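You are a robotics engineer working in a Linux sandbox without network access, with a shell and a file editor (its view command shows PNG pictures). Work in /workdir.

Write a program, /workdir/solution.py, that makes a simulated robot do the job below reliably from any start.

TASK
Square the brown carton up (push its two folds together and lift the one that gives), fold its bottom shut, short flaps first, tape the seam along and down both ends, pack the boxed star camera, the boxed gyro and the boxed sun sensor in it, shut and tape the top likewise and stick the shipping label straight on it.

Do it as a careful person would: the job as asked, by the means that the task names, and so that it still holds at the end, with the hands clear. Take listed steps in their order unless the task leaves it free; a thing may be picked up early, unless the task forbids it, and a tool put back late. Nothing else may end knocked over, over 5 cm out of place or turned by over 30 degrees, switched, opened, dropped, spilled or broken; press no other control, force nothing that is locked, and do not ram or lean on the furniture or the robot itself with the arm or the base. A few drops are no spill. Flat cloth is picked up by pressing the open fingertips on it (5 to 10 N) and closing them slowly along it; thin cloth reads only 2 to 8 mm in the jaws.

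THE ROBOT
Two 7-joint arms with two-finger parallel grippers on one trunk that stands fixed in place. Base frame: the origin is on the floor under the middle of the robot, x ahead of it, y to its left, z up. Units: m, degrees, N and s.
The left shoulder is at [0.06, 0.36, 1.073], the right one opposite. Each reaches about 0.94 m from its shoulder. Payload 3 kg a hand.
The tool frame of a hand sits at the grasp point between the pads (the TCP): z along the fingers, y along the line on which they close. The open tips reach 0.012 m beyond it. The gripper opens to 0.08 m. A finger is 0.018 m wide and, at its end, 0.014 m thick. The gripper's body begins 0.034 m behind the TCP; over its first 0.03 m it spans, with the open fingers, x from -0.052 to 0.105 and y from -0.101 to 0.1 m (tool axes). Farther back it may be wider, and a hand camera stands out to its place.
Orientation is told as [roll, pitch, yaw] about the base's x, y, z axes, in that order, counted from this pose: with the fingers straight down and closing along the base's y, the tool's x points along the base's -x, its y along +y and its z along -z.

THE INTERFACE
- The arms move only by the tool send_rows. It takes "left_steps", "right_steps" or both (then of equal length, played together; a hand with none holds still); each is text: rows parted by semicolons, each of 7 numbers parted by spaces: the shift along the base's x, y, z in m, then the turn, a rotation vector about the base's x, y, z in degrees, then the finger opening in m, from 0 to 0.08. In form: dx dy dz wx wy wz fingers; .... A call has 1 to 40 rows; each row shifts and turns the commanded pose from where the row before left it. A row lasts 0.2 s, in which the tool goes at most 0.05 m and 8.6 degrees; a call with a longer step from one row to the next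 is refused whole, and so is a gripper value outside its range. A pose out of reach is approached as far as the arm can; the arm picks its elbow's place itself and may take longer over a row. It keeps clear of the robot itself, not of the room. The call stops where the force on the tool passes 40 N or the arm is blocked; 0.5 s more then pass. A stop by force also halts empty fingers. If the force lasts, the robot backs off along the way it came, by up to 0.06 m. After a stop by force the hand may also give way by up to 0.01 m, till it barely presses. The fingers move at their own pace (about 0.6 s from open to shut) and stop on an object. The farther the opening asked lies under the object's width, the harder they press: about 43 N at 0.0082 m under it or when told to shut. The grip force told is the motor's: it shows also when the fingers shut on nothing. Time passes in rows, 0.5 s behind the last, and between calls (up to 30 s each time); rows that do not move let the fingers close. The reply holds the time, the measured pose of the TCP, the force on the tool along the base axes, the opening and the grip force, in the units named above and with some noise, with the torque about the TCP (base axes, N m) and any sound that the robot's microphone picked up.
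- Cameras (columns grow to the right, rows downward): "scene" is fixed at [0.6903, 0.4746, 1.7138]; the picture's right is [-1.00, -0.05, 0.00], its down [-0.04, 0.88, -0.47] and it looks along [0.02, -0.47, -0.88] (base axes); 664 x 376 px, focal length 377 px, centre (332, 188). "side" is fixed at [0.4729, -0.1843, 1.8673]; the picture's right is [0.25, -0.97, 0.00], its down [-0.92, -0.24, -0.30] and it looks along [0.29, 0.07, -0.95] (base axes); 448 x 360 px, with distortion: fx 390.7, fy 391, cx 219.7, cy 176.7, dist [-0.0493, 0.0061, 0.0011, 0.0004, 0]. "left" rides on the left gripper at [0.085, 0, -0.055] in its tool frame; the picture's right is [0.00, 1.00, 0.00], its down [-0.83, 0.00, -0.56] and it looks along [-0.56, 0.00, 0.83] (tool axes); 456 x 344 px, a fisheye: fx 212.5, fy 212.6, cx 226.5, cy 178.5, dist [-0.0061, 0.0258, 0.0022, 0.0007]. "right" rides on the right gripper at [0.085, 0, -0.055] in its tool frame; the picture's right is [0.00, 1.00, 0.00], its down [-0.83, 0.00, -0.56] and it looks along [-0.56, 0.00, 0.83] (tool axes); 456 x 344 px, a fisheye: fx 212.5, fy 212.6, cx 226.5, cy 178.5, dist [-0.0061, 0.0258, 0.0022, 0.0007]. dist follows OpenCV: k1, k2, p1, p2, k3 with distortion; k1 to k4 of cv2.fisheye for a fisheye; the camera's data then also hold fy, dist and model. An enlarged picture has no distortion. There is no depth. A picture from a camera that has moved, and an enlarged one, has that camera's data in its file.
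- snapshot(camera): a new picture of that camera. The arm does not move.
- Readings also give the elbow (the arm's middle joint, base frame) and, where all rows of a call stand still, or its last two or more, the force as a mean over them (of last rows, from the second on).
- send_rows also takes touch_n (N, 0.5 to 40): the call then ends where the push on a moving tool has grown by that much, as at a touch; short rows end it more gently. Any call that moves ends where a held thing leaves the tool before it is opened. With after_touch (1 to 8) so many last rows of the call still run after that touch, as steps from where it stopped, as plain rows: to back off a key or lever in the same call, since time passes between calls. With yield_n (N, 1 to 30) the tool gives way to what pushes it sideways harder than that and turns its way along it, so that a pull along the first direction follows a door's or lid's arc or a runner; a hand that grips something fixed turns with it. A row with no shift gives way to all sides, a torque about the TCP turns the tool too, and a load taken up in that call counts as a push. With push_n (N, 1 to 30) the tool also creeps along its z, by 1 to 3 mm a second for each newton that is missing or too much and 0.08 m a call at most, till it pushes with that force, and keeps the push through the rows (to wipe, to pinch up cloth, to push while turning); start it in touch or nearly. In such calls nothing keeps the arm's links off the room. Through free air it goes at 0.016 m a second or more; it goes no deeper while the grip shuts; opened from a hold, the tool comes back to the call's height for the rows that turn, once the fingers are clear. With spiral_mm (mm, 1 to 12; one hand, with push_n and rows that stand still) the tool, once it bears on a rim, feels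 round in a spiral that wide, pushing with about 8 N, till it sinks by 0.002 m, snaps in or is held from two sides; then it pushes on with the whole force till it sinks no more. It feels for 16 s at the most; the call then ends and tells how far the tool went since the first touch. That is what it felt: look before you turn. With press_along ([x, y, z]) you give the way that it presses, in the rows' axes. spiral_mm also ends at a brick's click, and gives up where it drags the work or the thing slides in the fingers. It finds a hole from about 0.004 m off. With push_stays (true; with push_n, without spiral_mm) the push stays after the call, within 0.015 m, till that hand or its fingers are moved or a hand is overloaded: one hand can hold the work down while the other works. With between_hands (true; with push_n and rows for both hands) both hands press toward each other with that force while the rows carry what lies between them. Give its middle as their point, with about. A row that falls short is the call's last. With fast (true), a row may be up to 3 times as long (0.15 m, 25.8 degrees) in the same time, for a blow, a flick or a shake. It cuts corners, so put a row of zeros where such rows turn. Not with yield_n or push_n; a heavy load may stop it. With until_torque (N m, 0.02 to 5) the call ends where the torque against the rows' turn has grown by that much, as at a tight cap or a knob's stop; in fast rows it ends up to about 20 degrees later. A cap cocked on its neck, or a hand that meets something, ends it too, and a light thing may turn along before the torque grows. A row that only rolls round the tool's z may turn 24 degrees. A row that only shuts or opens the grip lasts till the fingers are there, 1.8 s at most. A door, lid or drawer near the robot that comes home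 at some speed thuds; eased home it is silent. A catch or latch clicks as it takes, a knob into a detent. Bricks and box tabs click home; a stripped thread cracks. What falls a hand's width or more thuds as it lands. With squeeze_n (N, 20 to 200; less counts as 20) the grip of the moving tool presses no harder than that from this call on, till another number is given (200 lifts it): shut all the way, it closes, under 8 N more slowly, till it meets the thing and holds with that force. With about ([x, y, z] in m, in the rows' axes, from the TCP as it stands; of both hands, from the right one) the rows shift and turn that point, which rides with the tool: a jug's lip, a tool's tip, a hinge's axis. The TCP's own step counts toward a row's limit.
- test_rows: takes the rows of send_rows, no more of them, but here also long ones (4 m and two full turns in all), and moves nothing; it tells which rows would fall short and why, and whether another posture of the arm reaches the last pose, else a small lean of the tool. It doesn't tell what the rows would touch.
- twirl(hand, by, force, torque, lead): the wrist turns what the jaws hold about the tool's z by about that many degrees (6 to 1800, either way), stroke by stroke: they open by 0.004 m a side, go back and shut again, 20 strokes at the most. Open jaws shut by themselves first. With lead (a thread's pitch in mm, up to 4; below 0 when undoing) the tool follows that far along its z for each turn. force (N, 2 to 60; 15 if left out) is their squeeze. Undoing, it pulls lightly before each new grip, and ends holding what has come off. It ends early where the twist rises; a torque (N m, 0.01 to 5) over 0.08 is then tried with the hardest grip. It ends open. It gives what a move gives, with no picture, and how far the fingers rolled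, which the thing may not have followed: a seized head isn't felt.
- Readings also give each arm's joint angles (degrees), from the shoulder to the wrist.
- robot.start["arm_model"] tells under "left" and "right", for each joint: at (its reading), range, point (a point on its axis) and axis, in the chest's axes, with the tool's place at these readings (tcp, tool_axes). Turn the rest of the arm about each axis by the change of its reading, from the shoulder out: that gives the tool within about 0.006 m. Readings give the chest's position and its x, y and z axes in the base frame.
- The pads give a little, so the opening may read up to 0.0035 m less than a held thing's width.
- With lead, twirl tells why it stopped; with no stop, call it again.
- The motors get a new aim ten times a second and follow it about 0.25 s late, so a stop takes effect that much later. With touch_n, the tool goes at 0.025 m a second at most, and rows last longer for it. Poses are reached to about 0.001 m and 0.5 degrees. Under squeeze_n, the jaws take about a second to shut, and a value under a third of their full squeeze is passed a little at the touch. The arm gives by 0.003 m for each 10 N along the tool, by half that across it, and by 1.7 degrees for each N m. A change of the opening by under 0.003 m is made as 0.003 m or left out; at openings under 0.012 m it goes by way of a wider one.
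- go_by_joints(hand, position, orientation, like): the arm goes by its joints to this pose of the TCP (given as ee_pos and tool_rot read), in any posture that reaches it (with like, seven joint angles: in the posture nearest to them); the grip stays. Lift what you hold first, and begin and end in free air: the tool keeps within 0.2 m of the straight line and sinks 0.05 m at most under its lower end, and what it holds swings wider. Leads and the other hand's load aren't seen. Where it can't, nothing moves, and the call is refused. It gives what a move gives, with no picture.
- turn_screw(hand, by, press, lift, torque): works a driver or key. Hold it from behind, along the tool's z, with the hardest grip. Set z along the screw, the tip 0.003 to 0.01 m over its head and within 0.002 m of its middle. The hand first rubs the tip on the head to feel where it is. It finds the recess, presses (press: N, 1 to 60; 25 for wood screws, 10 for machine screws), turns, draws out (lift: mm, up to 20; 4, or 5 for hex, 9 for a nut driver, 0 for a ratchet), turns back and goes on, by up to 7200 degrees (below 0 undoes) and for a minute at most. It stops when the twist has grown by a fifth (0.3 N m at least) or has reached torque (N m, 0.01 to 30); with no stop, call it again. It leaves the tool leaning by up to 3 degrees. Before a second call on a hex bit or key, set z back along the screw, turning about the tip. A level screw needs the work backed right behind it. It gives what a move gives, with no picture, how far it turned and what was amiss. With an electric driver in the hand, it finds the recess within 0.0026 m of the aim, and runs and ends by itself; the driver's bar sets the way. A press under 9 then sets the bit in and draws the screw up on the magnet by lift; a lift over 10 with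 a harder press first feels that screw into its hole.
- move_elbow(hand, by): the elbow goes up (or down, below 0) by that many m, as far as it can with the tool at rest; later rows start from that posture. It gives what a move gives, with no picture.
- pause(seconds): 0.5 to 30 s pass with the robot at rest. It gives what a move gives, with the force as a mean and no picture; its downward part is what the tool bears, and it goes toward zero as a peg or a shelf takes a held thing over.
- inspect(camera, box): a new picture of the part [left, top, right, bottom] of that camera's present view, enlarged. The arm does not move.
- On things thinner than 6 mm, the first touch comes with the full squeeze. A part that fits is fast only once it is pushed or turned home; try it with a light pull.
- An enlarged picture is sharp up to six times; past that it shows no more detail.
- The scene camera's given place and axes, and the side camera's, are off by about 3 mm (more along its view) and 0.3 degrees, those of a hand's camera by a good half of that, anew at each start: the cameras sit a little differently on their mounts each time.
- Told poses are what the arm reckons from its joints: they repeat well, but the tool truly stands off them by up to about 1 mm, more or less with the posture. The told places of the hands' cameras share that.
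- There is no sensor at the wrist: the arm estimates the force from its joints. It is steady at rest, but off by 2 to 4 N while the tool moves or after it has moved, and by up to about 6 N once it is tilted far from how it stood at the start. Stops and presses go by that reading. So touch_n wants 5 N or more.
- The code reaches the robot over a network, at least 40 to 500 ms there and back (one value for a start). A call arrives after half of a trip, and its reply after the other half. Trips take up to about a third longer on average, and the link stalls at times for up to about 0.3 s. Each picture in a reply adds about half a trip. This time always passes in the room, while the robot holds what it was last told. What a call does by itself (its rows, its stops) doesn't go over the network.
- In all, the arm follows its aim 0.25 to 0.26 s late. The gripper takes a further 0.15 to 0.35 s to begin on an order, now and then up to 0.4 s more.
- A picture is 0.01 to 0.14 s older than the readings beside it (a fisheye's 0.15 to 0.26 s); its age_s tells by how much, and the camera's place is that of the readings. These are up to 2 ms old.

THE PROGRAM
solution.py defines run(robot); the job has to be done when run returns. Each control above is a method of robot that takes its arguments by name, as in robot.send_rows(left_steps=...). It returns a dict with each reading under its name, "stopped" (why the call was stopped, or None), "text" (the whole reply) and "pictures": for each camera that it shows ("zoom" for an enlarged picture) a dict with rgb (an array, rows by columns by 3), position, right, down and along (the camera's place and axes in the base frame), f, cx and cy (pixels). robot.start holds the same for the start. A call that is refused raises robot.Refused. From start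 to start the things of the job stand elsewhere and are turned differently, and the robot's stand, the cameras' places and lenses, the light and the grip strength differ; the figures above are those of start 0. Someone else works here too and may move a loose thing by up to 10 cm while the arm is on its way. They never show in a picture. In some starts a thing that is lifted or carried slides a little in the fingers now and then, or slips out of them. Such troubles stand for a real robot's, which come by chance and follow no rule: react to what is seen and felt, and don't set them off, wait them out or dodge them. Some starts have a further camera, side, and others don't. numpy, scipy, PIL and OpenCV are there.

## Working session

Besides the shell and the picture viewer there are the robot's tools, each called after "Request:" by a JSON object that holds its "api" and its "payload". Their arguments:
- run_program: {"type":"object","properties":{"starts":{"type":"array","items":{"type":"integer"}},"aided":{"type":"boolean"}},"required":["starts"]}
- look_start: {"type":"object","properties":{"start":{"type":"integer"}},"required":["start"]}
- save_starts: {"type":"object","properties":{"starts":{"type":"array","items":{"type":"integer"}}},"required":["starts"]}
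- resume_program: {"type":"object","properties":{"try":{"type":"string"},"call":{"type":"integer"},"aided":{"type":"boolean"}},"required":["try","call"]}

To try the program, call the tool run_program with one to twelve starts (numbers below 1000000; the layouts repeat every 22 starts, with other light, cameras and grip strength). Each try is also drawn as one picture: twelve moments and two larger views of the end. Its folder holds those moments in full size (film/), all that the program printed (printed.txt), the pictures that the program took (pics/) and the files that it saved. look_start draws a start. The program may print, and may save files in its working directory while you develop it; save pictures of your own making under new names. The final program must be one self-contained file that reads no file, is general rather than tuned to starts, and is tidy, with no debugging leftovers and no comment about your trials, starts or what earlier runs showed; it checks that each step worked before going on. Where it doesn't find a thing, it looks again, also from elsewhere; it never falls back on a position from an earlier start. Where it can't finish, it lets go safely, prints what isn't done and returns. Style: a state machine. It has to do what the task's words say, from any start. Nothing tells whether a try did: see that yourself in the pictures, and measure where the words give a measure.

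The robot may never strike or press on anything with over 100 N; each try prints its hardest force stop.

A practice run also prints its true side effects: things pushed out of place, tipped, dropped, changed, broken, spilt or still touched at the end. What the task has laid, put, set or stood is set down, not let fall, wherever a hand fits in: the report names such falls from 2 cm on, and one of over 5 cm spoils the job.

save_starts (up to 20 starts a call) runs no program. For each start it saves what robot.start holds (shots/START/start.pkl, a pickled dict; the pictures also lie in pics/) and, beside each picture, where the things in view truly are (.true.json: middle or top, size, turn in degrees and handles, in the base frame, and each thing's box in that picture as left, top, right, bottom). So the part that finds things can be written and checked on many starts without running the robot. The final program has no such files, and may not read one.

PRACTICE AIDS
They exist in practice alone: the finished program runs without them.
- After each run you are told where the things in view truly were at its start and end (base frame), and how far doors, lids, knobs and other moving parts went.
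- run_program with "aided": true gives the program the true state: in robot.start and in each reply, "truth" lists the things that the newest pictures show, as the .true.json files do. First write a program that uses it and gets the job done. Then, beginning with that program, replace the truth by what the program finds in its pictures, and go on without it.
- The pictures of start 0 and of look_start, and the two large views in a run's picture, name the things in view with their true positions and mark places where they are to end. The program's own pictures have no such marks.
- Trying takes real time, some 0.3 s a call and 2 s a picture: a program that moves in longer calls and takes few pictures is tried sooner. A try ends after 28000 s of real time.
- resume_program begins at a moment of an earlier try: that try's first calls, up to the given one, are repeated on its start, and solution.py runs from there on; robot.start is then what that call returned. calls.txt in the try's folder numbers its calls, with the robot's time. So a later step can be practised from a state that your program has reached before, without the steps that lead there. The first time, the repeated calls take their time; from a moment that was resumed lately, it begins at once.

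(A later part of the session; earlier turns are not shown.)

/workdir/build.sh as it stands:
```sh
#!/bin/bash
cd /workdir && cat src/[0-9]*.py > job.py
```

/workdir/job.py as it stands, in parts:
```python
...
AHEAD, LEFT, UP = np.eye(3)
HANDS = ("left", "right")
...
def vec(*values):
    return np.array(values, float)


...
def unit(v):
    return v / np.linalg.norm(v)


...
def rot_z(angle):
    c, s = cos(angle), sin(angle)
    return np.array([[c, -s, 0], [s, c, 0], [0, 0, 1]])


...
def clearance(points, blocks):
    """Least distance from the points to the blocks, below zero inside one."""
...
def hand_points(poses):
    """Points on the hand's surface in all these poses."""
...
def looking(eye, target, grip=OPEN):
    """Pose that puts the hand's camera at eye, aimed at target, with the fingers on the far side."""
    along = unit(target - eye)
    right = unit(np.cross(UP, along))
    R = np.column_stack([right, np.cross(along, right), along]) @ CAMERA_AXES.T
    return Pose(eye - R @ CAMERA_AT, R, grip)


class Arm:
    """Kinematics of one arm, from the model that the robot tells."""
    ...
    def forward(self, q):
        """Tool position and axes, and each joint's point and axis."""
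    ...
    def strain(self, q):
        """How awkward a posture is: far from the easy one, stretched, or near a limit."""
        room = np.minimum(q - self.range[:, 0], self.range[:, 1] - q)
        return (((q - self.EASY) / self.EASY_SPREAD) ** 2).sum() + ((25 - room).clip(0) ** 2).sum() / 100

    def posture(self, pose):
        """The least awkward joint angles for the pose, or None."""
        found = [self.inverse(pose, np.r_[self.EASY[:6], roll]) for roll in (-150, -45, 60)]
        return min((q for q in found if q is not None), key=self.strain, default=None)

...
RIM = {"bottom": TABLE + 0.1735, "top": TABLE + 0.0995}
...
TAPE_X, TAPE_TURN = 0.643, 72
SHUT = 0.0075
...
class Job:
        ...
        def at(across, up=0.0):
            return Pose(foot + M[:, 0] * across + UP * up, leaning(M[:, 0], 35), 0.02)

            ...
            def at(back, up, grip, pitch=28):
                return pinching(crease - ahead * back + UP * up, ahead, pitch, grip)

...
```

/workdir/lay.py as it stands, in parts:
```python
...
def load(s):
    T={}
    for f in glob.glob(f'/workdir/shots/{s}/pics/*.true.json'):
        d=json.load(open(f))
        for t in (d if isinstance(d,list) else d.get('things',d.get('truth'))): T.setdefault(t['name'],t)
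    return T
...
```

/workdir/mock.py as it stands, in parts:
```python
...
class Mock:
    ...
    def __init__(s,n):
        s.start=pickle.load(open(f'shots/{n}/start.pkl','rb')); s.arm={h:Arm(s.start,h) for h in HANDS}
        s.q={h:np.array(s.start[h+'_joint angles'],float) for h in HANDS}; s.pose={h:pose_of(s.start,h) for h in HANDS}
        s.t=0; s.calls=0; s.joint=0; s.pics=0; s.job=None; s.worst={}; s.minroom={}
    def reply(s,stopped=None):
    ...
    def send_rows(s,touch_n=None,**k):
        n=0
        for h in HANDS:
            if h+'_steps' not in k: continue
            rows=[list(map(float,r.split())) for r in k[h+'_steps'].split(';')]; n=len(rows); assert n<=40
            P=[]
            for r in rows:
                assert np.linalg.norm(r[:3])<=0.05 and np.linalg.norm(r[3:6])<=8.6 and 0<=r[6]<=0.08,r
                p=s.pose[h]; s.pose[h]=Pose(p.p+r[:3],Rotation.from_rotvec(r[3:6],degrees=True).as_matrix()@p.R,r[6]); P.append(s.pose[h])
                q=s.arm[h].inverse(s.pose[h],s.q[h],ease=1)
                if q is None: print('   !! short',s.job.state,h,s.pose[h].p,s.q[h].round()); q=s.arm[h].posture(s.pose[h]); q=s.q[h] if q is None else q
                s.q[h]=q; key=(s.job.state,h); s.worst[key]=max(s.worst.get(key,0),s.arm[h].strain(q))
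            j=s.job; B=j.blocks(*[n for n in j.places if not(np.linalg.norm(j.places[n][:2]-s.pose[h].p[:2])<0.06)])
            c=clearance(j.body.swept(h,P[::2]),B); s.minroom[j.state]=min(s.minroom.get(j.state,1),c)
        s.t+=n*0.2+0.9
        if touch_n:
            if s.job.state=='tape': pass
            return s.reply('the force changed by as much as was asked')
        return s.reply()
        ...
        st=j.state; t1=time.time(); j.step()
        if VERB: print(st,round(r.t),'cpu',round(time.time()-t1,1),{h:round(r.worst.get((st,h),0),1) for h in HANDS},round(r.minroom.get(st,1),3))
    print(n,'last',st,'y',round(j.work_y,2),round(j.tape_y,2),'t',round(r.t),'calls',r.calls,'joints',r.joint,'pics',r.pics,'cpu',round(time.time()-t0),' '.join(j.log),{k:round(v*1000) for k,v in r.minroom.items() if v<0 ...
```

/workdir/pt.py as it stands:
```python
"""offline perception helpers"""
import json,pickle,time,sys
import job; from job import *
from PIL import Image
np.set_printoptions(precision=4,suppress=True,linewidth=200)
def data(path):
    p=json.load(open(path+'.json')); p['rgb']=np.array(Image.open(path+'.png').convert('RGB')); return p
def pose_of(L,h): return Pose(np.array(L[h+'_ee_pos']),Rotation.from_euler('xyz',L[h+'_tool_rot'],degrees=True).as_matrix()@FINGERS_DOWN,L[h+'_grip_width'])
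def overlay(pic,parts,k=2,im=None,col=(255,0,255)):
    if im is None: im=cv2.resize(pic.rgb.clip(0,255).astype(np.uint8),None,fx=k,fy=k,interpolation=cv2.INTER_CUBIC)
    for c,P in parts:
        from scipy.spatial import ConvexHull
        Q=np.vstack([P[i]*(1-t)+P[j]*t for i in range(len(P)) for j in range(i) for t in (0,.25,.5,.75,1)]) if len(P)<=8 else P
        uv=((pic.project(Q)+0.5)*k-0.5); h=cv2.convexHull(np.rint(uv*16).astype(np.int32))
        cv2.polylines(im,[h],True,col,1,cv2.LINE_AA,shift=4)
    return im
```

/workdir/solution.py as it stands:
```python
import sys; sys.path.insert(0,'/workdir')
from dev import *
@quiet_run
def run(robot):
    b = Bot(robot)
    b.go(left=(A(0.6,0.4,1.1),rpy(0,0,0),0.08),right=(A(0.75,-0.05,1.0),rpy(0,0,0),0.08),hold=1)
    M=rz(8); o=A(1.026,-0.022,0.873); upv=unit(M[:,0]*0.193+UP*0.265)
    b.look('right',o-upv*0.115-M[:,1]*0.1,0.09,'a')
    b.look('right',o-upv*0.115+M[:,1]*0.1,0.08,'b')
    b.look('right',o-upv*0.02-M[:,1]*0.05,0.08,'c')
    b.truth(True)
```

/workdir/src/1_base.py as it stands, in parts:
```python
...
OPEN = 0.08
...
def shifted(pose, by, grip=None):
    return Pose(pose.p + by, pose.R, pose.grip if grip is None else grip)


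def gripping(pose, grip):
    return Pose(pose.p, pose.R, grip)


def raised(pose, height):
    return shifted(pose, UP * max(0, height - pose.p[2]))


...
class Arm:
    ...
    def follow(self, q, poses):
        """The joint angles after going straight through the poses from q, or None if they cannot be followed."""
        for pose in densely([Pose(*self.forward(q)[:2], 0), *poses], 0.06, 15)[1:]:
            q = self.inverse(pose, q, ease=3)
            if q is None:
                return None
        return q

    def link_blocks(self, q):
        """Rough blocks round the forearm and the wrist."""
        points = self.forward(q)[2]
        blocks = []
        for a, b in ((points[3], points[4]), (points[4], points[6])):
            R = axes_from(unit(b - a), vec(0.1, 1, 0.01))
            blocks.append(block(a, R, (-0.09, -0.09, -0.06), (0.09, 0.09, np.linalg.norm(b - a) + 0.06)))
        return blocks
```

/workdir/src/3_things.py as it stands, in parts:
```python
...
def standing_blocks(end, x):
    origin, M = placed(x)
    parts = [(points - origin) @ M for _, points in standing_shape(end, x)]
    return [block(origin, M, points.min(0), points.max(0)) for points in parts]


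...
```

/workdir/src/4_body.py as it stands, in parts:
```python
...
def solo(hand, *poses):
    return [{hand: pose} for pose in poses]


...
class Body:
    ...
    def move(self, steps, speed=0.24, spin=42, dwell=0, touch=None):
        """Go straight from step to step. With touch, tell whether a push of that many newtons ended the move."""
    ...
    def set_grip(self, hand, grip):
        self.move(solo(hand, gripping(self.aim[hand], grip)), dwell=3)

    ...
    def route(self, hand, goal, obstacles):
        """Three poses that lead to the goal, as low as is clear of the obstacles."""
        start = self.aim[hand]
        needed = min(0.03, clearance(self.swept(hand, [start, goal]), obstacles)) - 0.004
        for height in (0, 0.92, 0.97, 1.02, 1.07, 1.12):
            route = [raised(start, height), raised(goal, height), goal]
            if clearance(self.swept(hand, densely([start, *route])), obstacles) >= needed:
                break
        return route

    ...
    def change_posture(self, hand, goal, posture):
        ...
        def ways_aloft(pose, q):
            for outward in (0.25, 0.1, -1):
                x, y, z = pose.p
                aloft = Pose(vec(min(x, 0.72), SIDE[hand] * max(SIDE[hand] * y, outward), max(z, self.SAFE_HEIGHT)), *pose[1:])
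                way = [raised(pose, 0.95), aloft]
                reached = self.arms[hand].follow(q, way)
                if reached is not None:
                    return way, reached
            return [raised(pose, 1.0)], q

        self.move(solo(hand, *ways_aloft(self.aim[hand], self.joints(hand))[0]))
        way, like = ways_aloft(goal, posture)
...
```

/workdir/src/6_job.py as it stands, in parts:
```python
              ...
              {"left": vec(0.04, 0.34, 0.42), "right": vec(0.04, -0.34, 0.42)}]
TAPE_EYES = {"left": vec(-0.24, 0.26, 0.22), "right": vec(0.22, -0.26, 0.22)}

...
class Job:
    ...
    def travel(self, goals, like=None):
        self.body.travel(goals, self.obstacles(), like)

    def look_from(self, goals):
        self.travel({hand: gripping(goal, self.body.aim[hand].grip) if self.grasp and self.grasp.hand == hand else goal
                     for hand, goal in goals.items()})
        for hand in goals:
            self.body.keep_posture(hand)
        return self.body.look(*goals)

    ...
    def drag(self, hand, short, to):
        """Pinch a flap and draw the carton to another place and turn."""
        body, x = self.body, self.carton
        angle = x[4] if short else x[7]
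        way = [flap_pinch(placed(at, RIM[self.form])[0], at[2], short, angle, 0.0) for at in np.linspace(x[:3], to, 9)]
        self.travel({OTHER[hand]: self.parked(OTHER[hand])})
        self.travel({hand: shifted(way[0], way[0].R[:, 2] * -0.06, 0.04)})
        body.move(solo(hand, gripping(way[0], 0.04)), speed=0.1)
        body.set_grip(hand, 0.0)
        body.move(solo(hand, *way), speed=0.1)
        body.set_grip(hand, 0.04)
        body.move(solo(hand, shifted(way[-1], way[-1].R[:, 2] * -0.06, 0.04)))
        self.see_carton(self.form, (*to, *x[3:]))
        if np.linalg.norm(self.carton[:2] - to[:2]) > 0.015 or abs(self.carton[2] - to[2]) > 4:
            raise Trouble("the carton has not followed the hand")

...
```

```bash
cd /workdir && cat > t15.py <<'E'
from pt import *
start=pickle.load(open('shots/0/start.pkl','rb'))
arm={h:Arm(start,h) for h in HANDS}
for end in RIM:
  for ty in (-0.05,0.03):
    top=vec(TAPE_X,ty,RIM[end]+SHUT); M=rot_z(72); seam=M[:,1]
    print(end,ty,seam)
    for h,eyes in (('left',[(-0.24,0.26,0.22),(-0.25,0.2,0.16),(-0.27,0.15,0.16)]),('right',[(0.22,-0.26,0.22),(0.22,-0.22,0.14),(0.2,-0.25,0.12),(0.24,-0.15,0.1),(0.22,-0.2,0.08),(0.18,-0.25,0.14)])):
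        for e in eyes:
            p=looking(top+e,top-UP*0.03); q=arm[h].posture(p)
            n=seam*(1 if h=='left' else -1); w=top+n*0.113-UP*0.02
            print('  ',h,e,p.p.round(2),None if q is None else (q.round().astype(int).tolist(),round(arm[h].strain(q),1)),round(unit(top+e-w)@n,2),round(clearance(hand_points([p]),standing_blocks(end,vec(TAPE_X,ty,72,0,90,90,90,90))),3),hand_points([p])[:,2].min().round(3))
E
python3 t15.py
```

```text
bottom -0.05 [-0.9511  0.309   0.    ]
   left (-0.24, 0.26, 0.22) [0.47 0.14 1.12] ([15, -26, 11, 143, 18, 44, -32], np.float64(0.9)) 0.55 0.222 1.105
   left (-0.25, 0.2, 0.16) [0.47 0.09 1.07] ([21, -19, 13, 148, 14, 26, -16], np.float64(1.0)) 0.66 0.161 1.052
   left (-0.27, 0.15, 0.16) [0.46 0.05 1.07] ([21, -17, 17, 145, 2, 27, 8], np.float64(1.0)) 0.71 0.157 1.051
   right (0.22, -0.26, 0.22) [ 0.8  -0.23  1.12] None 0.51 0.215 1.103
   right (0.22, -0.22, 0.14) [ 0.79 -0.2   1.05] None 0.61 0.142 1.036
   right (0.2, -0.25, 0.12) [ 0.78 -0.22  1.04] None 0.57 0.138 1.022
   right (0.24, -0.15, 0.1) [ 0.8  -0.15  1.02] None 0.76 0.102 1.002
   right (0.22, -0.2, 0.08) [ 0.79 -0.18  1.01] None 0.71 0.096 0.982
   right (0.18, -0.25, 0.14) [ 0.76 -0.22  1.05] ([0, 46, 9, 53, 17, 94, -120], np.float64(1.3)) 0.49 0.143 1.035
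bottom 0.03 [-0.9511  0.309   0.    ]
   left (-0.24, 0.26, 0.22) [0.47 0.22 1.12] ([10, -31, 6, 147, 19, 48, -43], np.float64(1.0)) 0.55 0.222 1.105
   left (-0.25, 0.2, 0.16) [0.47 0.17 1.07] ([12, -26, 13, 153, 23, 30, -32], np.float64(1.4)) 0.66 0.161 1.052
   left (-0.27, 0.15, 0.16) [0.46 0.13 1.07] ([16, -25, 15, 153, 12, 28, -8], np.float64(1.3)) 0.71 0.157 1.051
   right (0.22, -0.26, 0.22) [ 0.8  -0.15  1.12] None 0.51 0.215 1.103
   right (0.22, -0.22, 0.14) [ 0.79 -0.12  1.05] None 0.61 0.142 1.036
   right (0.2, -0.25, 0.12) [ 0.78 -0.14  1.04] None 0.57 0.138 1.022
   right (0.24, -0.15, 0.1) [ 0.8  -0.07  1.02] None 0.76 0.102 1.002
   right (0.22, -0.2, 0.08) [ 0.79 -0.1   1.01] None 0.71 0.096 0.982
   right (0.18, -0.25, 0.14) [ 0.76 -0.14  1.05] ([5, 50, 11, 47, 16, 94, -113], np.float64(1.4)) 0.49 0.143 1.035
top -0.05 [-0.9511  0.309   0.    ]
   left (-0.24, 0.26, 0.22) [0.47 0.14 1.05] ([16, -20, 12, 150, 21, 32, -35], np.float64(1.0)) 0.55 0.222 1.031
   left (-0.25, 0.2, 0.16) [0.47 0.09 0.99] ([19, -10, 17, 152, 18, 13, -19], np.float64(1.3)) 0.66 0.161 0.978
   left (-0.27, 0.15, 0.16) [0.46 0.05 0.99] ([20, -8, 18, 150, -5, 14, 14], np.float64(1.2)) 0.71 0.157 0.977
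   right (0.22, -0.26, 0.22) [ 0.8  -0.23  1.04] None 0.51 0.215 1.029
   right (0.22, -0.22, 0.14) [ 0.79 -0.2   0.98] None 0.61 0.142 0.962
   right (0.2, -0.25, 0.12) [ 0.78 -0.22  0.96] ([-1, 58, 10, 46, 17, 94, -124], np.float64(1.7)) 0.57 0.138 0.948
   right (0.24, -0.15, 0.1) [ 0.8  -0.15  0.94] None 0.76 0.102 0.928
   right (0.22, -0.2, 0.08) [ 0.79 -0.18  0.93] None 0.71 0.096 0.908
   right (0.18, -0.25, 0.14) [ 0.76 -0.22  0.98] ([0, 47, 9, 62, 17, 85, -123], np.float64(1.0)) 0.49 0.143 0.961
top 0.03 [-0.9511  0.309   0.    ]
   left (-0.24, 0.26, 0.22) [0.47 0.22 1.05] ([10, -26, 8, 154, 24, 36, -47], np.float64(1.3)) 0.55 0.222 1.031
   left (-0.25, 0.2, 0.16) [0.47 0.17 0.99] ([14, -17, 14, 157, 31, 16, -39], np.float64(2.1)) 0.66 0.161 0.978
   left (-0.27, 0.15, 0.16) [0.46 0.13 0.99] ([13, -16, 20, 157, 15, 14, -10], np.float64(2.0)) 0.71 0.157 0.977
   right (0.22, -0.26, 0.22) [ 0.8  -0.15  1.04] None 0.51 0.215 1.029
   right (0.22, -0.22, 0.14) [ 0.79 -0.12  0.98] None 0.61 0.142 0.962
   right (0.2, -0.25, 0.12) [ 0.78 -0.14  0.96] ([5, 64, 12, 35, 16, 96, -117], np.float64(2.1)) 0.57 0.138 0.948
   right (0.24, -0.15, 0.1) [ 0.8  -0.07  0.94] None 0.76 0.102 0.928
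   right (0.22, -0.2, 0.08) [ 0.79 -0.1   0.93] None 0.71 0.096 0.908
   right (0.18, -0.25, 0.14) [ 0.76 -0.14  0.98] ([5, 50, 11, 57, 16, 84, -116], np.float64(1.2)) 0.49 0.143 0.961
```

```bash
cd /workdir && python3 - <<'E'
import re
p='src/6_job.py'; s=open(p).read()
s=s.replace('TAPE_EYES = {"left": vec(-0.24, 0.26, 0.22), "right": vec(0.22, -0.26, 0.22)}','TAPE_EYES = {"left": vec(-0.25, 0.2, 0.16), "right": vec(0.16, -0.24, 0.12)}')
open(p,'w').write(s)
E
./build.sh; python3 mock.py 0 2>&1 | tail -60
```

```text
survey 2 cpu 0.1 {'left': np.float64(0.2), 'right': np.float64(0.5)} 1
make_room 18 cpu 0.2 {'left': 0, 'right': np.float64(0.6)} 0.019
make_room 18 cpu 0.0 {'left': 0, 'right': np.float64(0.6)} 0.019
square_up 51 cpu 0.3 {'left': np.float64(1.2), 'right': np.float64(0.7)} 0.021
stand_up 70 cpu 0.2 {'left': np.float64(3.7), 'right': np.float64(3.2)} 0.03
fold_short_flaps 90 cpu 0.2 {'left': np.float64(0.5), 'right': np.float64(0.5)} 0.111
turn_for_taping 110 cpu 0.2 {'left': np.float64(0.3), 'right': np.float64(0.5)} 0.288
fold_long_flaps 128 cpu 0.2 {'left': np.float64(0.7), 'right': np.float64(1.2)} 0.154
   joints tape right [-22.  32.  23.  87.  87.  71.  92.] -> [-48.  47.  62.  88.  62.  53.  96.]
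tape 194 cpu 0.3 {'left': np.float64(1.9), 'right': np.float64(7.1)} 0.025
put_gun_back 208 cpu 0.1 {'left': np.float64(0.5), 'right': np.float64(3.7)} 0.019
check_tape 213 cpu 0.2 {'left': np.float64(1.1), 'right': np.float64(0.9)} 0.043
tip_on_end 234 cpu 0.3 {'left': np.float64(1.8), 'right': np.float64(4.8)} 0.051
set_upright 254 cpu 0.2 {'left': np.float64(3.3), 'right': np.float64(3.0)} 0.023
spread_flaps 270 cpu 0.2 {'left': np.float64(0.5), 'right': np.float64(0.4)} 0.124
pack 307 cpu 0.4 {'left': np.float64(2.2), 'right': np.float64(0.2)} 0.006
pack 336 cpu 0.3 {'left': np.float64(2.2), 'right': np.float64(0.2)} 0.006
   !! short pack right [ 0.7927 -0.5509  0.9603] [-13.  65.  -5.  36.   6.  91.   7.]
   !! short pack right [ 0.7927 -0.5509  1.0001] [-13.  65.  -5.  36.   6.  91.   7.]
   joints pack right [-13.  65.  -5.  36.   6.  91.   7.] -> [ 22.  12. -16. 104.  17.  64.  89.]
pack 370 cpu 0.4 {'left': np.float64(2.2), 'right': np.float64(2.2)} 0.006
turn_lengthwise 391 cpu 0.2 {'left': np.float64(8.2), 'right': np.float64(0.3)} 0.195
fold_short_flaps 411 cpu 0.2 {'left': np.float64(0.7), 'right': np.float64(0.7)} 0.091
   !! short turn_for_taping right [ 0.6079 -0.138   0.8956] [  -5.   37.   16.  100. -139.  -33.   -4.]
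turn_for_taping 431 cpu 0.2 {'left': np.float64(0.3), 'right': np.float64(11.5)} 0.17
fold_long_flaps 451 cpu 0.2 {'left': np.float64(1.0), 'right': np.float64(1.9)} 0.086
   joints tape right [-22.  38.  23.  89.  87.  70.  85.] -> [-46.  53.  60.  90.  61.  52.  90.]
tape 517 cpu 0.3 {'left': np.float64(3.0), 'right': np.float64(7.1)} 0.025
put_gun_back 530 cpu 0.1 {'left': np.float64(0.6), 'right': np.float64(4.1)} 0.019
check_tape 536 cpu 0.2 {'left': np.float64(1.5), 'right': np.float64(0.9)} 0.043
   joints take_label left [ 1. 19.  2. 93. -1. 67.  3.] -> [   5.    9.    3.  119. -100.   29.   28.]
take_label 561 cpu 0.1 {'left': np.float64(3.1), 'right': np.float64(0.9)} 0.002
stick_label 599 cpu 0.1 {'left': np.float64(3.2), 'right': np.float64(2.1)} 0.14
check_label 604 cpu 0.1 {'left': np.float64(0.3), 'right': np.float64(1.6)} 0.216
finish 607 cpu 0.1 {'left': np.float64(0.3), 'right': np.float64(0.3)} 0.306
0 last finish y -0.03 -0.03 t 607 calls 237 joints 4 pics 68 cpu 6 tape:r [ 0.8  -0.38  0.  ] tape:r [ 0.8  -0.38  0.  ] gyro:l sun :l star:r tape:r [ 0.76 -0.35 -7.  ] {'pack': 6, 'take_label': 2}
```

```bash
cd /workdir && cat dev.py | cut -c1-260 | head -150; grep -n "" runs/034_start0/solution.py | cut -c1-240 | head -60
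```

```text
from lib import *
up=UP
def off(p,d,g=None): return (p[0]+d,p[1],p[2] if g is None else g)
def rep(b,tag,keys=('left wall',)):
    T=b.truth(); L=b.last
    s=' '.join(f"{n.replace('brown carton ','')}={t['now']}" for n,t in T.items() if 'now' in t and any(k in n for k in keys))
    c=T.get('brown carton',{})
    print(b.n,f"t{L['t']:.0f}",tag,s,'c',c.get('centre'),c.get('yaw'),c.get('tilt'),'| L',L['left_ee_pos'],L['left_force'],'| R',L['right_ee_pos'],L['right_force'],L['stopped'] or '',flush=True)
def square(b,c,yaw,goal,tmax=147):
    """c: front wall centre on the table; goal: (x,y) of front wall centre at the end"""
    def poses(th,ps,tl,tr,pre,lift,mix):
        M=rz(yaw*(1-mix)); a=M[:,0]; l=M[:,1]
        B0=c-rz(yaw)[:,1]*0.11
        B=B0*(1-mix)+A(goal[0],goal[1]-0.11,TZ)*mix+up*(0.0035+lift)+l*0.1*S(ps)**2
        Af=B+0.22*(l*C(ps)+up*S(ps)); Cc=B+0.15*(-l*C(th-ps)+up*S(th-ps))+up*0.0035
        d=unit(Cc-Af)
        RL=frame(-l*S(tl)-up*C(tl),a); RR=frame(-l*S(tr)-up*C(tr),-a)
        return (Af+d*pre-RL@A(-0.009,0,0.012),RL,0.04),(Cc-d*pre-RR@A(-0.009,0,0.004),RR,0.04)
    l0,r0=poses(2,0,10,10,-0.007,0,0)
    b.go(left=off(l0,up*0.06),right=off(r0,up*0.06),quiet=True)
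    b.go(left=off(l0,up*0.008),right=off(r0,up*0.008),v=0.1,quiet=True)
    b.go(left=l0,right=off(r0,up*0.001),v=0.015,quiet=True); rep(b,'down')
    cur=A(2,0,10,10,0.01,0,0)
    l1,r1=poses(*cur); b.go(left=l1,right=r1,v=0.02,quiet=True,hold=1); rep(b,'push')
    def arc(*k,v=0.06):
        nonlocal cur
        ks=np.linspace(cur,A(*k),6)[1:]; cur=A(*k); P=[poses(*x) for x in ks]
        b.go(left=[p[0] for p in P],right=[p[1] for p in P],v=v,quiet=True,hold=1); rep(b,f'arc {k[:2]}')
    for k in ((10,0,10,10,0.01,0,0),(30,0,10,15,0.005,0,0),(55,2,14,20,0.002,0,0),(90,15,28,20,0,0.005,0),(115,32,33,13,0,0.01,1),(tmax,tmax-88,38,-9,0,0.01,1)): arc(*k)
    for k in ((115,30,35,13,0,0.003,1),(100,14,36,20,0,0,1),(90,8,33,20,0,0,1),(85,8,30,20,-0.02,0,1)): arc(*k)
    b.go(left=off(b.cmd['left']+(0.04,),A(0,0.02,0.05)),right=off(b.cmd['right']+(0.04,),A(0,-0.03,0.02)),quiet=True); rep(b,'free')
def tippose(P,side,phi,half=0.1135,tilt=45,g=0.03,M=np.eye(3)):
    n=M@A(0,side,0); w=M@A(S(phi),0,-C(phi))
    z=w*C(tilt)-n*S(tilt); x=w*S(tilt)+n*C(tilt)
    R=np.column_stack([x,np.cross(z,x),z])
    return (P+n*half-R@A(-0.009,0,0.012),R,g)
def tip(b,P0,P1,phi0,phi1,zmid,half=0.1135,M0=np.eye(3),M1=np.eye(3),pre=0.007):
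    def both(P,phi,h,M): return dict(left=tippose(P,1,phi,h,M=M),right=tippose(P,-1,phi,h,M=M))
    b.go(**both(P0+up*0.1,phi0*0.5,half+0.04,M0),quiet=True)
    b.go(**both(P0,phi0,half+0.015,M0),quiet=True); rep(b,'at')
    b.go(**both(P0,phi0,half-pre,M0),v=0.03,quiet=True,hold=1); rep(b,'press')
    W=[both(A(*P0[:2],zmid),phi0,half-pre,M0)]
    for s in np.linspace(0,1,7)[1:]:
        Ms=Rot.from_rotvec(Rot.from_matrix(M1@M0.T).as_rotvec()*s).as_matrix()@M0
        W.append(both(A(*(P0*(1-s)+P1*s)[:2],zmid),phi0+(phi1-phi0)*s,half-pre,Ms))
    W.append(both(P1+up*0.008,phi1,half-pre,M1))
    b.go(left=[w['left'] for w in W],right=[w['right'] for w in W],v=0.1,w=30,quiet=True); rep(b,'turned')
    b.go(**both(P1,phi1,half-pre,M1),v=0.02,quiet=True); rep(b,'set')
    b.go(**both(P1,phi1,half+0.02,M1),v=0.05,quiet=True); rep(b,'open')
    b.go(**both(P1+up*0.12,phi1*0.3,half+0.08,M1),quiet=True); rep(b,'away')
def tippress(P,n,R,fy,g):
    """tool pose that puts the tip of the finger on side fy against point P of a face with normal n"""
    c=P+n*(0.009*abs(n@R[:,0])+0.007*abs(n@R[:,1]))
    return (c-R@A(0,fy*(g/2+0.007),0.012),R,g)
def shortpose(O,M,side,beta,r,t,gap=0.0):
    """O: middle of the rim; M[:,1]: along the seam, to the left"""
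    e=M[:,1]*side; d=up*C(beta)-e*S(beta); n=e*C(beta)+up*S(beta)
    R=frame(-up*C(t)-e*S(t),M[:,1])
    return tippress(O+e*0.11+d*r+n*(0.0035+gap),n,R,-side,0.08)
def longpose(O,M,side,beta,r,t,gap=0.0,g=0.08,along=0):
    """side +1: the flap on M[:,0]'s side"""
    e=M[:,0]*side; d=up*C(beta)-e*S(beta); n=e*C(beta)+up*S(beta)
    z=-up*C(t)-e*S(t); x=e*C(t)-up*S(t); R=np.column_stack([x,np.cross(z,x),z])
    P=O+up*0.004+e*0.075+d*r+n*(0.0035+gap)+M[:,1]*along
    return (P+n*0.009*abs(n@x)-R@A(0,0,0.012),R,g)
def yawturn(b,h,O0,a0,O1,a1,side=-1,hy=90):
    def ps(s,dz=0,g=0.0):
        a=a0+(a1-a0)*s; O=O0+(O1-O0)*s
        return (O+rz(a)@A(side*0.0768,0,0.068+dz),rpy(0,0,hy+a),g)
    b.go(**{h:ps(0,0.06,0.04)},quiet=True); b.go(**{h:ps(0,0,0.04)},v=0.1,quiet=True)
    b.go(**{h:ps(0,0,0)},hold=4,quiet=True); rep(b,'pinch',('bottom flap','left wall'))
    b.go(**{h:[ps(s) for s in np.linspace(0,1,9)[1:]]},v=0.1,quiet=True); rep(b,'yawed',('bottom flap','left wall'))
    b.go(**{h:ps(1,0,0.04)},hold=3,quiet=True); b.go(**{h:ps(1,0.06,0.04)},quiet=True)
def holdpose(P,lean,t,g,yv):
    z=-up*C(t)-lean*S(t); R=frame(z,yv)
    return (P+up*0.009*abs(R[2,0])-R@A(0,0,0.012),R,g)
def gunback(b,G,yaw):
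    b.go(right=(G+up*0.3,rpy(0,0,yaw),0),quiet=True); b.go(right=(G+up*0.02,None,0),quiet=True); b.go(right=(G,None,0),v=0.03,quiet=True)
    b.go(right=(G,None,0.05),hold=3,quiet=True); b.go(right=(G+up*0.25,None,0.05),quiet=True)
def splaypose(O,M,side,beta,r,t,gap=0.0,g=0.06):
    """fingertips on the inner face of a long flap leaning out by beta; camera outward"""
    e=M[:,0]*side; d=up*C(beta)+e*S(beta); n=-e*C(beta)+up*S(beta)
    z=-up*C(t)-e*S(t); x=e*C(t)-up*S(t); R=np.column_stack([x,np.cross(z,x),z])
    P=O+up*0.004+e*0.075+d*r+n*gap
    return (P+n*0.009*abs(n@x)-R@A(0,0,0.012),R,g)
def lean(yaw,t):
    """hand turned by yaw from the standard pose, pitched by t with the camera side up"""
    return rz(yaw)@ry(t)@R0
def swing(b,h,p,y0,y1,t0,t1,g=None,**k):
    p0=b.cmd[h][0]; n=max(1,int(abs(y1-y0)//40)+1)
    b.go(**{h:[(p0+(p-p0)*s,lean(y0+(y1-y0)*s,t0+(t1-t0)*s),g) for s in np.linspace(0,1,n+1)[1:]]},quiet=True,**k)
HOMEQ={'left':[-18,10,20,125,-5,65,5],'right':[18,10,-20,125,5,65,20]}
def shortflaps(b,O,M,K,hold=3,last=162):
    def mv(L,v=0.08,**k): b.go(left=[shortpose(O,M,1,*x) for x in L],right=[shortpose(O,M,-1,*x) for x in L],v=v,quiet=True,**k)
    b.go(left=off(shortpose(O,M,1,0,0.045,30,0.04),up*0.07),right=off(shortpose(O,M,-1,0,0.045,30,0.04),up*0.07),quiet=True)
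    mv([(0,0.045,30,0.02)]+[(be,0.045,30) for be in range(0,61,15)]); rep(b,'60',K)
    dn=[(be,0.045,30) for be in range(60,91,15)]+[(105,0.045,25),(120,0.045,17),(135,0.044,10),(150,0.042,3),(last,0.04,0)]
    mv(dn[:5],v=0.06); rep(b,'120',K); mv(dn[5:],v=0.06); rep(b,'down',K); b.upd(b.r.pause(seconds=hold))
    mv(dn[::-1]); rep(b,'back',K)
    b.go(left=off(b.cmd['left']+(0.08,),A(0,0.1,0.1)),right=off(b.cmd['right']+(0.08,),A(0,-0.1,0.1)),quiet=True)
def longflaps(b,O,M,K):
    def mv(L,v=0.08,**k): b.go(left=[longpose(O,M,1,*x) for x in L],right=[longpose(O,M,-1,*x) for x in L],v=v,quiet=True,**k)
    b.go(left=off(longpose(O,M,1,-35,0.06,50,0.03),up*0.07),right=off(longpose(O,M,-1,-35,0.06,50,0.03),up*0.07),quiet=True)
    mv([(-35,0.062,55,0.015)]); mv([(-20,0.06,45)]+[(be,0.05,30) for be in (0,10,20)]+[(be,0.05,35) for be in (30,45)],v=0.05); rep(b,'45',K)
    mv([(be,0.05,40) for be in (60,75,90,97)],v=0.05); rep(b,'97',K)
    b.upd(b.r.pause(seconds=5))
    mv([(be,0.05,40) for be in (75,60,45,30)],v=0.08); rep(b,'back',K)
def tape(b,O,M,K):
    d=M[:,1]; s=M[:,0]; r=0.012
    hp=lambda dz,g=0.04: holdpose(O+d*0.075+up*dz,d,30,g,s)
    h2=lambda dz: holdpose(O+s*0.055+d*0.032+up*dz,s,40,0.08,-d)
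    G=lambda x,z,al: gunpose(O+d*x+up*z,d,al)
    b.go(left=hp(0.12),right=gunpose(O-d*0.1-s*0.15+up*0.1,d,30),quiet=True); b.show('ready')
    b.go(left=hp(0.06),quiet=True); b.go(left=hp(0.0),v=0.05,quiet=True); b.go(left=hp(-0.006),v=0.02,quiet=True); rep(b,'hold',K)
    hl=hp(-0.006)
    def mv(tag,W,**k):
        r=b.go(left=hl,right=W,quiet=True,**k); rep(b,tag,K)
        p,R=b.meas('right'); c=p+R@ROLLER-O; print('      roller',round(c@d,4),round(c[2],4),round(c@s,4),b.q('right').round(),[l for l in r['text'].split('\n') if 'heard' in l])
    mv('wall',[G(-0.16,0.08,30),G(-0.145,-0.05,30)])
    mv('touch',G(-0.115,-0.05,30),v=0.02,touch_n=5)
    p,R=b.meas('right'); x0=(p+R@ROLLER-O)@d
    mv('press',G(x0+0.004,-0.05,30),v=0.02,hold=2)
    mv('up',G(x0+0.004,-0.004,30),v=0.03)
    mv('corner',[G(x0+0.006,0.006,30),G(x0+0.014,0.008,28),G(-0.1,0.003,25)],v=0.02)
    mv('top',[G(-0.06,0.003,15),G(0,0.003,5)],v=0.05)
    b.go(left=[hp(0.04),off(hp(0.05),s*0.12),off(h2(0.05),s*0.05),h2(0.01)],quiet=True); hl=h2(-0.009); mv('hold2',G(0,0.003,5),v=0.02)
    mv('top',[G(0.05,0.002,-25)],v=0.08); mv('top',[G(0.085,0.001,-55),G(0.104,0.0,-70)],v=0.08)
    mv('c1',[G(0.114,0.011,-74),G(0.128,0.008,-78),G(0.135,-0.003,-82),G(0.134,-0.014,-85)],v=0.03)
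    mv('in',[G(0.119,-0.014,-85)],v=0.02)
    mv('down',[G(0.119,-0.06,-85)],v=0.03)
    for al in (-55,-45,-35):
        mv(f'tilt{al}',[G(0.120+max(0,(al+45))*0.0004,-0.06,al)],v=0.1,w=25)
    mv('pull',G(0.17,-0.05,-35),v=0.06)
    mv('away',[G(0.17,0.1,-35)],v=0.15)
    b.go(left=[h2(0.02),off(h2(0.06),s*0.1)],quiet=True); rep(b,'free',K)
def drag(b,h,O0,a0,O1,a1,e0,half,hz,beta,hy):
    """pinch the flap on side e0 (carton frame), leaning out by beta"""
    def ps(s,dz=0,g=0.0):
        a=a0+(a1-a0)*s; O=O0+(O1-O0)*s; e=rz(a)@e0; d=up*C(beta)+e*S(beta); n=e*C(beta)-up*S(beta)
        return (O+e*half+up*hz+n*0.0018+d*(0.066+dz),frame(-d,n*hy),g)
    b.go(**{h:ps(0,0.06,0.04)},quiet=True); b.go(**{h:ps(0,0,0.04)},v=0.1,quiet=True)
    b.go(**{h:ps(0,0,0)},hold=4,quiet=True); rep(b,'pinch',('top flap',)); b.show('',[h])
    b.go(**{h:[ps(s) for s in np.linspace(0,1,9)[1:]]},v=0.1,quiet=True); rep(b,'yawed',('top flap',)); b.show('',[h])
    b.go(**{h:ps(1,0,0.04)},hold=3,quiet=True); b.go(**{h:ps(1,0.06,0.04)},quiet=True)
def joints(b,h,p,R,like):
    b.upd(b.r.go_by_joints(hand=h,position=[float(x) for x in p],orientation=[float(x) for x in to_rpy(R)],like=[float(x) for x in like])); b.n+=1; b.cmd[h]=(np.array(p,float),R)
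    with open('/workdir/cmdlog.pkl', 'ab') as f: pickle.dump((b.last['t'], np.r_[b.meas('left')[0], b.meas('right')[0]], b.cmd, b.g), f)
def pinchpose(tip,a,p,g,sg=1):
    z=a*C(p)-up*S(p); R=frame(z,(up*C(p)+a*S(p))*sg)
    return (tip-z*0.012,R,g)
1:import sys; sys.path.insert(0,'/workdir')
2:from dev import *
3:@quiet_run
4:def run(robot):
5:    b = Bot(robot); K=('top flap',)
6:    b.snap('scene','s0')
7:    r=b.upd(robot.go_by_joints(hand='right',position=[0.55,-0.3,1.05],orientation=[0,0,0],like=[0,20,20,115,0,70,10])); b.cmd['right']=b.meas('right')
8:    O=A(0.680,-0.032,0.8395)
9:    b.go(left=(A(0.57,0.1,1.05),rpy(0,0,88),0.04),quiet=True)
10:    drag(b,'left',O,88,A(0.66,0,0.8395),0,A(0,1,0),0.11,0,0,1)
11:    O=A(0.66,0,0.8395)
12:    shortflaps(b,O,np.eye(3),K); b.look('scene',O,0.2,'s2'); rep(b,'rest',K)
13:    b.go(left=(A(0.6,0.3,1.05),rpy(0,0,0),0.08),right=(A(0.52,-0.2,1.05),rpy(0,0,60),0.08),quiet=True)
14:    O1=A(0.663,-0.05,0.8395); drag(b,'right',O,0,O1,70,A(-1,0,0),0.075,0.004,35,1)
15:    b.go(right=(A(0.6,-0.3,1.05),rpy(0,0,100),0.08),left=(A(0.6,0.25,1.05),rpy(0,0,-60),0.08),quiet=True)
16:    longflaps(b,O1,rz(70),K)
17:    b.go(left=(A(0.6,0.25,1.05),rpy(0,0,-45),0.08),right=(A(0.6,-0.3,1.05),rpy(0,0,70),0.08),quiet=True)
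18:    b.look('scene',O,0.2,'s3'); b.truth(True)
19:    M=rz(-7); G=A(0.761,-0.351,0.769)+M@A(-0.037,-0.0165,0)
20:    b.go(right=[(G+up*0.2,rpy(0,0,-7),0.05),(G+up*0.05,None,None)],quiet=True); b.go(right=(G,None,None),v=0.06,quiet=True)
21:    b.go(right=(G,None,0),hold=4,quiet=True); b.show('grip',['right'])
22:    b.go(right=(G+up*0.3,None,0),quiet=True)
```

```bash
cd /workdir && cat > t15.py <<'E'
from pt import *
start=pickle.load(open('shots/0/start.pkl','rb'))
for h in HANDS:
    a=Arm(start,h); print(a.points,a.tcp,a.range)
    p,R,P,ax=a.forward(a.at); print((P-p)@R); print(np.linalg.norm(P[3]-P[1]),np.linalg.norm(P[5]-P[3]))
    for q4 in (10,20,27,35,45,55):
        q=a.at.copy(); q[3]=q4; P=a.forward(q)[2]; print(q4,np.linalg.norm(P[5]-P[1]).round(4),end='; ')
E
python3 t15.py
```

```text
[[0.0599 0.36   1.0732]
 [0.0599 0.36   1.0732]
 [0.0398 0.361  1.3886]
 [0.1219 0.3545 1.3938]
 [0.484  0.3264 1.2443]
 [0.484  0.3264 1.2443]
 [0.5718 0.3196 1.1373]] [0.5718 0.3196 1.0373] [[-164.  164.]
 [ -99.   99.]
 [-164.  164.]
 [   6.  174.]
 [-164.  164.]
 [ -33.  179.]
 [-209.  119.]]
[[ 0.5119  0.0403 -0.036 ]
 [ 0.5119  0.0403 -0.036 ]
 [ 0.532   0.0413 -0.3514]
 [ 0.4499  0.0348 -0.3566]
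 [ 0.0878  0.0067 -0.207 ]
 [ 0.0878  0.0067 -0.207 ]
 [-0.     -0.     -0.1   ]]
0.3265862979367016 0.3927547198952547
10 0.7117; 20 0.7181; 27 0.7193; 35 0.7175; 45 0.7103; 55 0.6978; [[ 0.0599 -0.36    1.0732]
 [ 0.0599 -0.36    1.0732]
 [ 0.0132 -0.3756  1.3853]
 [ 0.0877 -0.3426  1.3981]
 [ 0.4114 -0.203   1.225 ]
 [ 0.4114 -0.203   1.225 ]
 [ 0.4923 -0.1685  1.118 ]] [ 0.4923 -0.1685  1.018 ] [[-164.  164.]
 [ -99.   99.]
 [-164.  164.]
 [   6.  174.]
 [-164.  164.]
 [ -33.  179.]
 [-209.  119.]]
[[ 0.4324 -0.1915 -0.0551]
 [ 0.4324 -0.1915 -0.0551]
 [ 0.4792 -0.2071 -0.3672]
 [ 0.4047 -0.1741 -0.38  ]
 [ 0.0809 -0.0345 -0.207 ]
 [ 0.0809 -0.0345 -0.207 ]
 [ 0.      0.     -0.1   ]]
0.3265510832932575 0.39272568034188954
10 0.7117; 20 0.718; 27 0.7193; 35 0.7174; 45 0.7103; 55 0.6977; 
```

```bash
cd /workdir && python3 - <<'E'
p='src/1_base.py'; s=open(p).read()
s=s.replace('''    def link_blocks(self, q):''','''    def overreach(self, pose):
        """By how much the pose needs the wrist farther from the shoulder than a slightly bent arm holds it."""
        x, y, z = (pose.p - self.points[1]) @ pose.R
        return np.hypot(np.hypot(x, y) - 0.088, z - 0.207) - 0.705

    def drawn_in(self, pose, allowed=0.0):
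        """The pose, shifted level toward the shoulder as far as it takes to bring it within reach."""
        inward = unit((self.points[1] - pose.p) * (1, 1, 0))
        for _ in range(30):
            if self.overreach(pose) <= max(allowed, 0):
                break
            pose = shifted(pose, inward * 0.008)
        return pose

    def lifted(self, pose, height):
        return self.drawn_in(raised(pose, height), self.overreach(pose))

    def link_blocks(self, q):''')
open(p,'w').write(s)
p='src/4_body.py'; s=open(p).read()
s=s.replace('''        start = self.aim[hand]
        needed''','''        start, arm = self.aim[hand], self.arms[hand]
        needed''')
s=s.replace("route = [raised(start, height), raised(goal, height), goal]","route = [arm.lifted(start, height), arm.lifted(goal, height), goal]")
s=s.replace("way = [raised(pose, 0.95), aloft]","way = [arm.lifted(pose, 0.95), arm.drawn_in(aloft)]")
s=s.replace("reached = self.arms[hand].follow(q, way)","reached = arm.follow(q, way)")
s=s.replace("return [raised(pose, 1.0)], q\n\n","return [arm.lifted(pose, 1.0)], q\n\n        arm = self.arms[hand]\n")
open(p,'w').write(s)
p='src/6_job.py'; s=open(p).read()
s=s.replace('''        angle = x[4] if short else x[7]
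''','''        angle, grip = (x[4], 0.04) if short else (max(x[7], -15), OPEN)
''')
s=s.replace('''        self.travel({hand: shifted(way[0], way[0].R[:, 2] * -0.06, 0.04)})
        body.move(solo(hand, gripping(way[0], 0.04)), speed=0.1)''','''        self.travel({hand: shifted(way[0], way[0].R[:, 2] * -0.06, grip)})
        body.move(solo(hand, gripping(way[0], grip)), speed=0.1)''')
s=s.replace('''        body.set_grip(hand, 0.04)
        body.move(solo(hand, shifted(way[-1], way[-1].R[:, 2] * -0.06, 0.04)))''','''        body.set_grip(hand, grip)
        body.move(solo(hand, shifted(way[-1], way[-1].R[:, 2] * -0.06, grip)))''')
s=s.replace('''        self.travel({hand: gripping(goal, self.body.aim[hand].grip) if self.grasp and self.grasp.hand == hand else goal
                     for hand, goal in goals.items()})
''','''        self.travel({hand: self.body.arms[hand].drawn_in(goal) for hand, goal in goals.items()})
''')
open(p,'w').write(s)
p='mock.py'; s=open(p).read()
s=s.replace("s.worst[key]=max(s.worst.get(key,0),s.arm[h].strain(q))","st=s.arm[h].strain(q)\n                if st>s.worst.get(key,0): s.worst[key]=st; s.wq[key]=q.round().astype(int).tolist()")
s=s.replace("s.worst={};","s.worst={}; s.wq={};")
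s=s.replace("{h:round(r.worst.get((st,h),0),1) for h in HANDS}","{h[0]:(round(float(r.worst.get((st,h),0)),1),r.wq.get((st,h)) if r.worst.get((st,h),0)>4 else '') for h in HANDS}")
open(p,'w').write(s)
E
./build.sh; python3 mock.py 0 2>&1 | grep -E "\[|short|last"; (python3 mock.py 1 2 3 4 5 6 7 8 9 10 11 > m1.txt 2>&1 &  python3 mock.py 12 13 14 15 16 17 18 19 20 21 > m2.txt 2>&1; wait); cat m1.txt m2.txt | cut -c1-330
```

```text
fold_short_flaps 90 cpu 0.3 {'l': (0.5, ''), 'r': (0.5, '')} 0.111
   joints tape right [-22.  32.  23.  87.  87.  71.  92.] -> [-48.  47.  62.  88.  62.  53.  96.]
tape 194 cpu 0.4 {'l': (1.9, ''), 'r': (7.1, [23, 2, 25, 156, 154, 69, -73])} 0.025
tip_on_end 234 cpu 0.3 {'l': (1.8, ''), 'r': (4.8, [11, 22, 11, 125, 133, 23, -193])} 0.051
turn_lengthwise 387 cpu 0.2 {'l': (8.2, [65, 24, -29, 106, 14, 54, 119]), 'r': (0.3, '')} 0.195
fold_short_flaps 407 cpu 0.2 {'l': (0.7, ''), 'r': (0.7, '')} 0.091
   joints tape right [-22.  38.  23.  89.  87.  70.  85.] -> [-46.  53.  60.  90.  61.  52.  90.]
tape 512 cpu 0.3 {'l': (3.0, ''), 'r': (7.1, [23, 2, 25, 156, 154, 69, -73])} 0.025
put_gun_back 526 cpu 0.1 {'l': (0.6, ''), 'r': (4.1, [2, -18, 38, 149, 141, 59, 1])} 0.019
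   joints take_label left [ 1. 19.  2. 93. -1. 67.  3.] -> [   5.    9.    3.  119. -100.   29.   28.]
0 last finish y -0.03 -0.03 t 603 calls 235 joints 3 pics 68 cpu 7 tape:r [ 0.8  -0.38  0.  ] tape:r [ 0.8  -0.38  0.  ] gyro:l sun :l star:r tape:r [ 0.76 -0.35 -7.  ] {'pack': 6, 'take_label': 2}
pack: there is no way to grip the sun sensor
1 last pack y 0.02 0.01 t 307 calls 122 joints 1 pics 37 cpu 4 tape:r [ 0.71 -0.36  0.  ] tape:r [ 0.71 -0.36  0.  ] gyro:l {}
2 last finish y 0.02 -0.03 t 645 calls 259 joints 4 pics 74 cpu 7 star:r [ 0.66 -0.45 45.  ] tape:r [ 0.8  -0.32  0.  ] tape:r [ 0.8  -0.32  0.  ] gyro:l sun :l [ 0.74  0.38 45.  ] sun :l star:r tape:r [ 0.76 -0.26  8.  ] {'tape': -7, 'take_label': 2}
3 last finish y 0.02 0.01 t 634 calls 248 joints 4 pics 71 cpu 7 star:r [  0.66  -0.45 225.  ] tape:r [ 0.8  -0.32  0.  ] tape:r [ 0.8  -0.32  0.  ] gyro:l sun :l star:r tape:r [ 0.81 -0.22  2.  ] {'take_label': 2}
make_room: there is no way to grip the gyro
4 last make_room y 0.02 -0.03 t 2 calls 1 joints 0 pics 2 cpu 0  {}
make_room: there is no way to grip the gyro
5 last make_room y 0.0 -0.03 t 2 calls 1 joints 0 pics 2 cpu 0  {}
pack: there is no way to grip the sun sensor
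6 last pack y 0.02 -0.01 t 313 calls 124 joints 2 pics 37 cpu 4 tape:r [ 0.8  -0.46  0.  ] tape:r [ 0.8  -0.46  0.  ] gyro:l {}
pack: there is no way to grip the gyro
7 last pack y 0.02 -0.02 t 272 calls 105 joints 1 pics 31 cpu 3 tape:r [ 0.8  -0.32  0.  ] tape:r [ 0.8  -0.32  0.  ] {}
8 last finish y 0.02 -0.02 t 636 calls 252 joints 6 pics 71 cpu 7 tape:r [ 0.8  -0.32  0.  ] tape:r [ 0.8  -0.32  0.  ] gyro:l sun :l [ 0.7   0.41 45.  ] sun :l star:r tape:r [ 0.74 -0.25 16.  ] {'take_label': 2}
pack: there is no way to grip the star camera
9 last pack y 0.02 0.02 t 388 calls 161 joints 3 pics 49 cpu 5 gyro:l [ 0.66  0.41 45.  ] tape:r [ 0.8  -0.48  0.  ] tape:r [ 0.8  -0.48  0.  ] gyro:l sun :l [  0.66   0.41 225.  ] sun :l {'pack': 8}
   !! short take_label left [0.8559 0.4589 0.8216] [ -30.   81.   18.   47. -109.  -31.  -23.]
10 last finish y 0.02 0.02 t 627 calls 248 joints 4 pics 71 cpu 7 star:r [ 0.78 -0.55 45.  ] tape:r [ 0.8  -0.32  0.  ] tape:r [ 0.8  -0.32  0.  ] gyro:l sun :l star:r tape:r [ 0.78 -0.21  5.  ] {'square_up': 8, 'take_label': 2}
make_room: there is no way to grip the gyro
11 last make_room y 0.02 -0.01 t 2 calls 1 joints 0 pics 2 cpu 0  {}
12 last finish y 0.02 -0.02 t 642 calls 257 joints 3 pics 74 cpu 8 gyro:l [  0.74   0.38 225.  ] tape:r [ 0.8  -0.32  0.  ] tape:r [ 0.8  -0.32  0.  ] gyro:l sun :l [  0.74   0.38 180.  ] sun :l star:r tape:r [ 0.73 -0.26  5.  ] {'make_room': 0, 'take_label': 2}
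pack: there is no way to grip the gyro
13 last pack y 0.02 -0.03 t 289 calls 116 joints 1 pics 34 cpu 4 sun :l [  0.58   0.38 225.  ] tape:r [ 0.8  -0.32  0.  ] tape:r [ 0.8  -0.32  0.  ] {}
   !! short pack left [ 0.67   -0.0343  0.781 ] [ 40.  79.  -1.  34. -25.  92. -45.]
   !! short pack left [ 0.67   -0.0396  0.781 ] [ 40.  79.  -1.  34. -25.  92. -45.]
   !! short pack left [ 0.67  -0.045  0.781] [ 40.  79.  -1.  34. -25.  92. -45.]
pack: there is no way to grip the sun sensor
14 last pack y -0.06 -0.03 t 330 calls 135 joints 2 pics 40 cpu 4 gyro:l [  0.62   0.31 180.  ] tape:r [ 0.8 -0.4  0. ] tape:r [ 0.8 -0.4  0. ] gyro:l {}
15 last finish y 0.02 -0.03 t 639 calls 253 joints 6 pics 71 cpu 7 gyro:l [  0.58   0.38 135.  ] tape:r [  0.84  -0.34 -12.  ] gyro:l sun :l [  0.7    0.41 225.  ] sun :l star:r tape:r [  0.84  -0.34 -12.  ] {'take_label': 2}
   !! short take_label left [0.7565 0.4323 0.8217] [ -75.   86.   70.  110. -163.   35.   -4.]
16 last finish y 0.02 0.0 t 645 calls 257 joints 3 pics 74 cpu 8 gyro:l [0.7  0.48 0.  ] star:r [  0.78  -0.55 225.  ] tape:r [ 0.8  -0.32  0.  ] tape:r [ 0.8  -0.32  0.  ] gyro:l sun :l star:r tape:r [ 0.75 -0.24 10.  ] {'take_label': 2}
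pack: there is no way to grip the gyro
17 last pack y -0.02 -0.03 t 278 calls 108 joints 2 pics 31 cpu 4 sun :l [  0.78   0.31 270.  ] tape:r [  0.87  -0.46 -10.  ] {}
pack: there is no way to grip the star camera
18 last pack y 0.02 -0.03 t 336 calls 135 joints 1 pics 43 cpu 4 tape:r [ 0.8  -0.32  0.  ] tape:r [ 0.8  -0.32  0.  ] gyro:l sun :l {}
pack: there is no way to grip the sun sensor
19 last pack y -0.03 -0.03 t 328 calls 133 joints 1 pics 40 cpu 4 gyro:l [ 0.66  0.34 45.  ] tape:r [ 0.77 -0.4  -4.  ] tape:r [ 0.77 -0.4  -4.  ] gyro:l {}
pack: there is no way to grip the star camera
20 last pack y 0.02 0.02 t 392 calls 163 joints 4 pics 49 cpu 6 tape:r [ 0.8  -0.32  0.  ] tape:r [ 0.8  -0.32  0.  ] gyro:l [  0.58   0.58 135.  ] gyro:l sun :l [  0.58   0.58 225.  ] sun :l {'pack': 7}
pack: there is no way to grip the sun sensor
21 last pack y 0.02 0.0 t 333 calls 135 joints 2 pics 40 cpu 5 tape:r [ 0.8  -0.32  0.  ] tape:r [ 0.8  -0.32  0.  ] gyro:l [  0.58   0.48 180.  ] gyro:l {'pack': 7}
```

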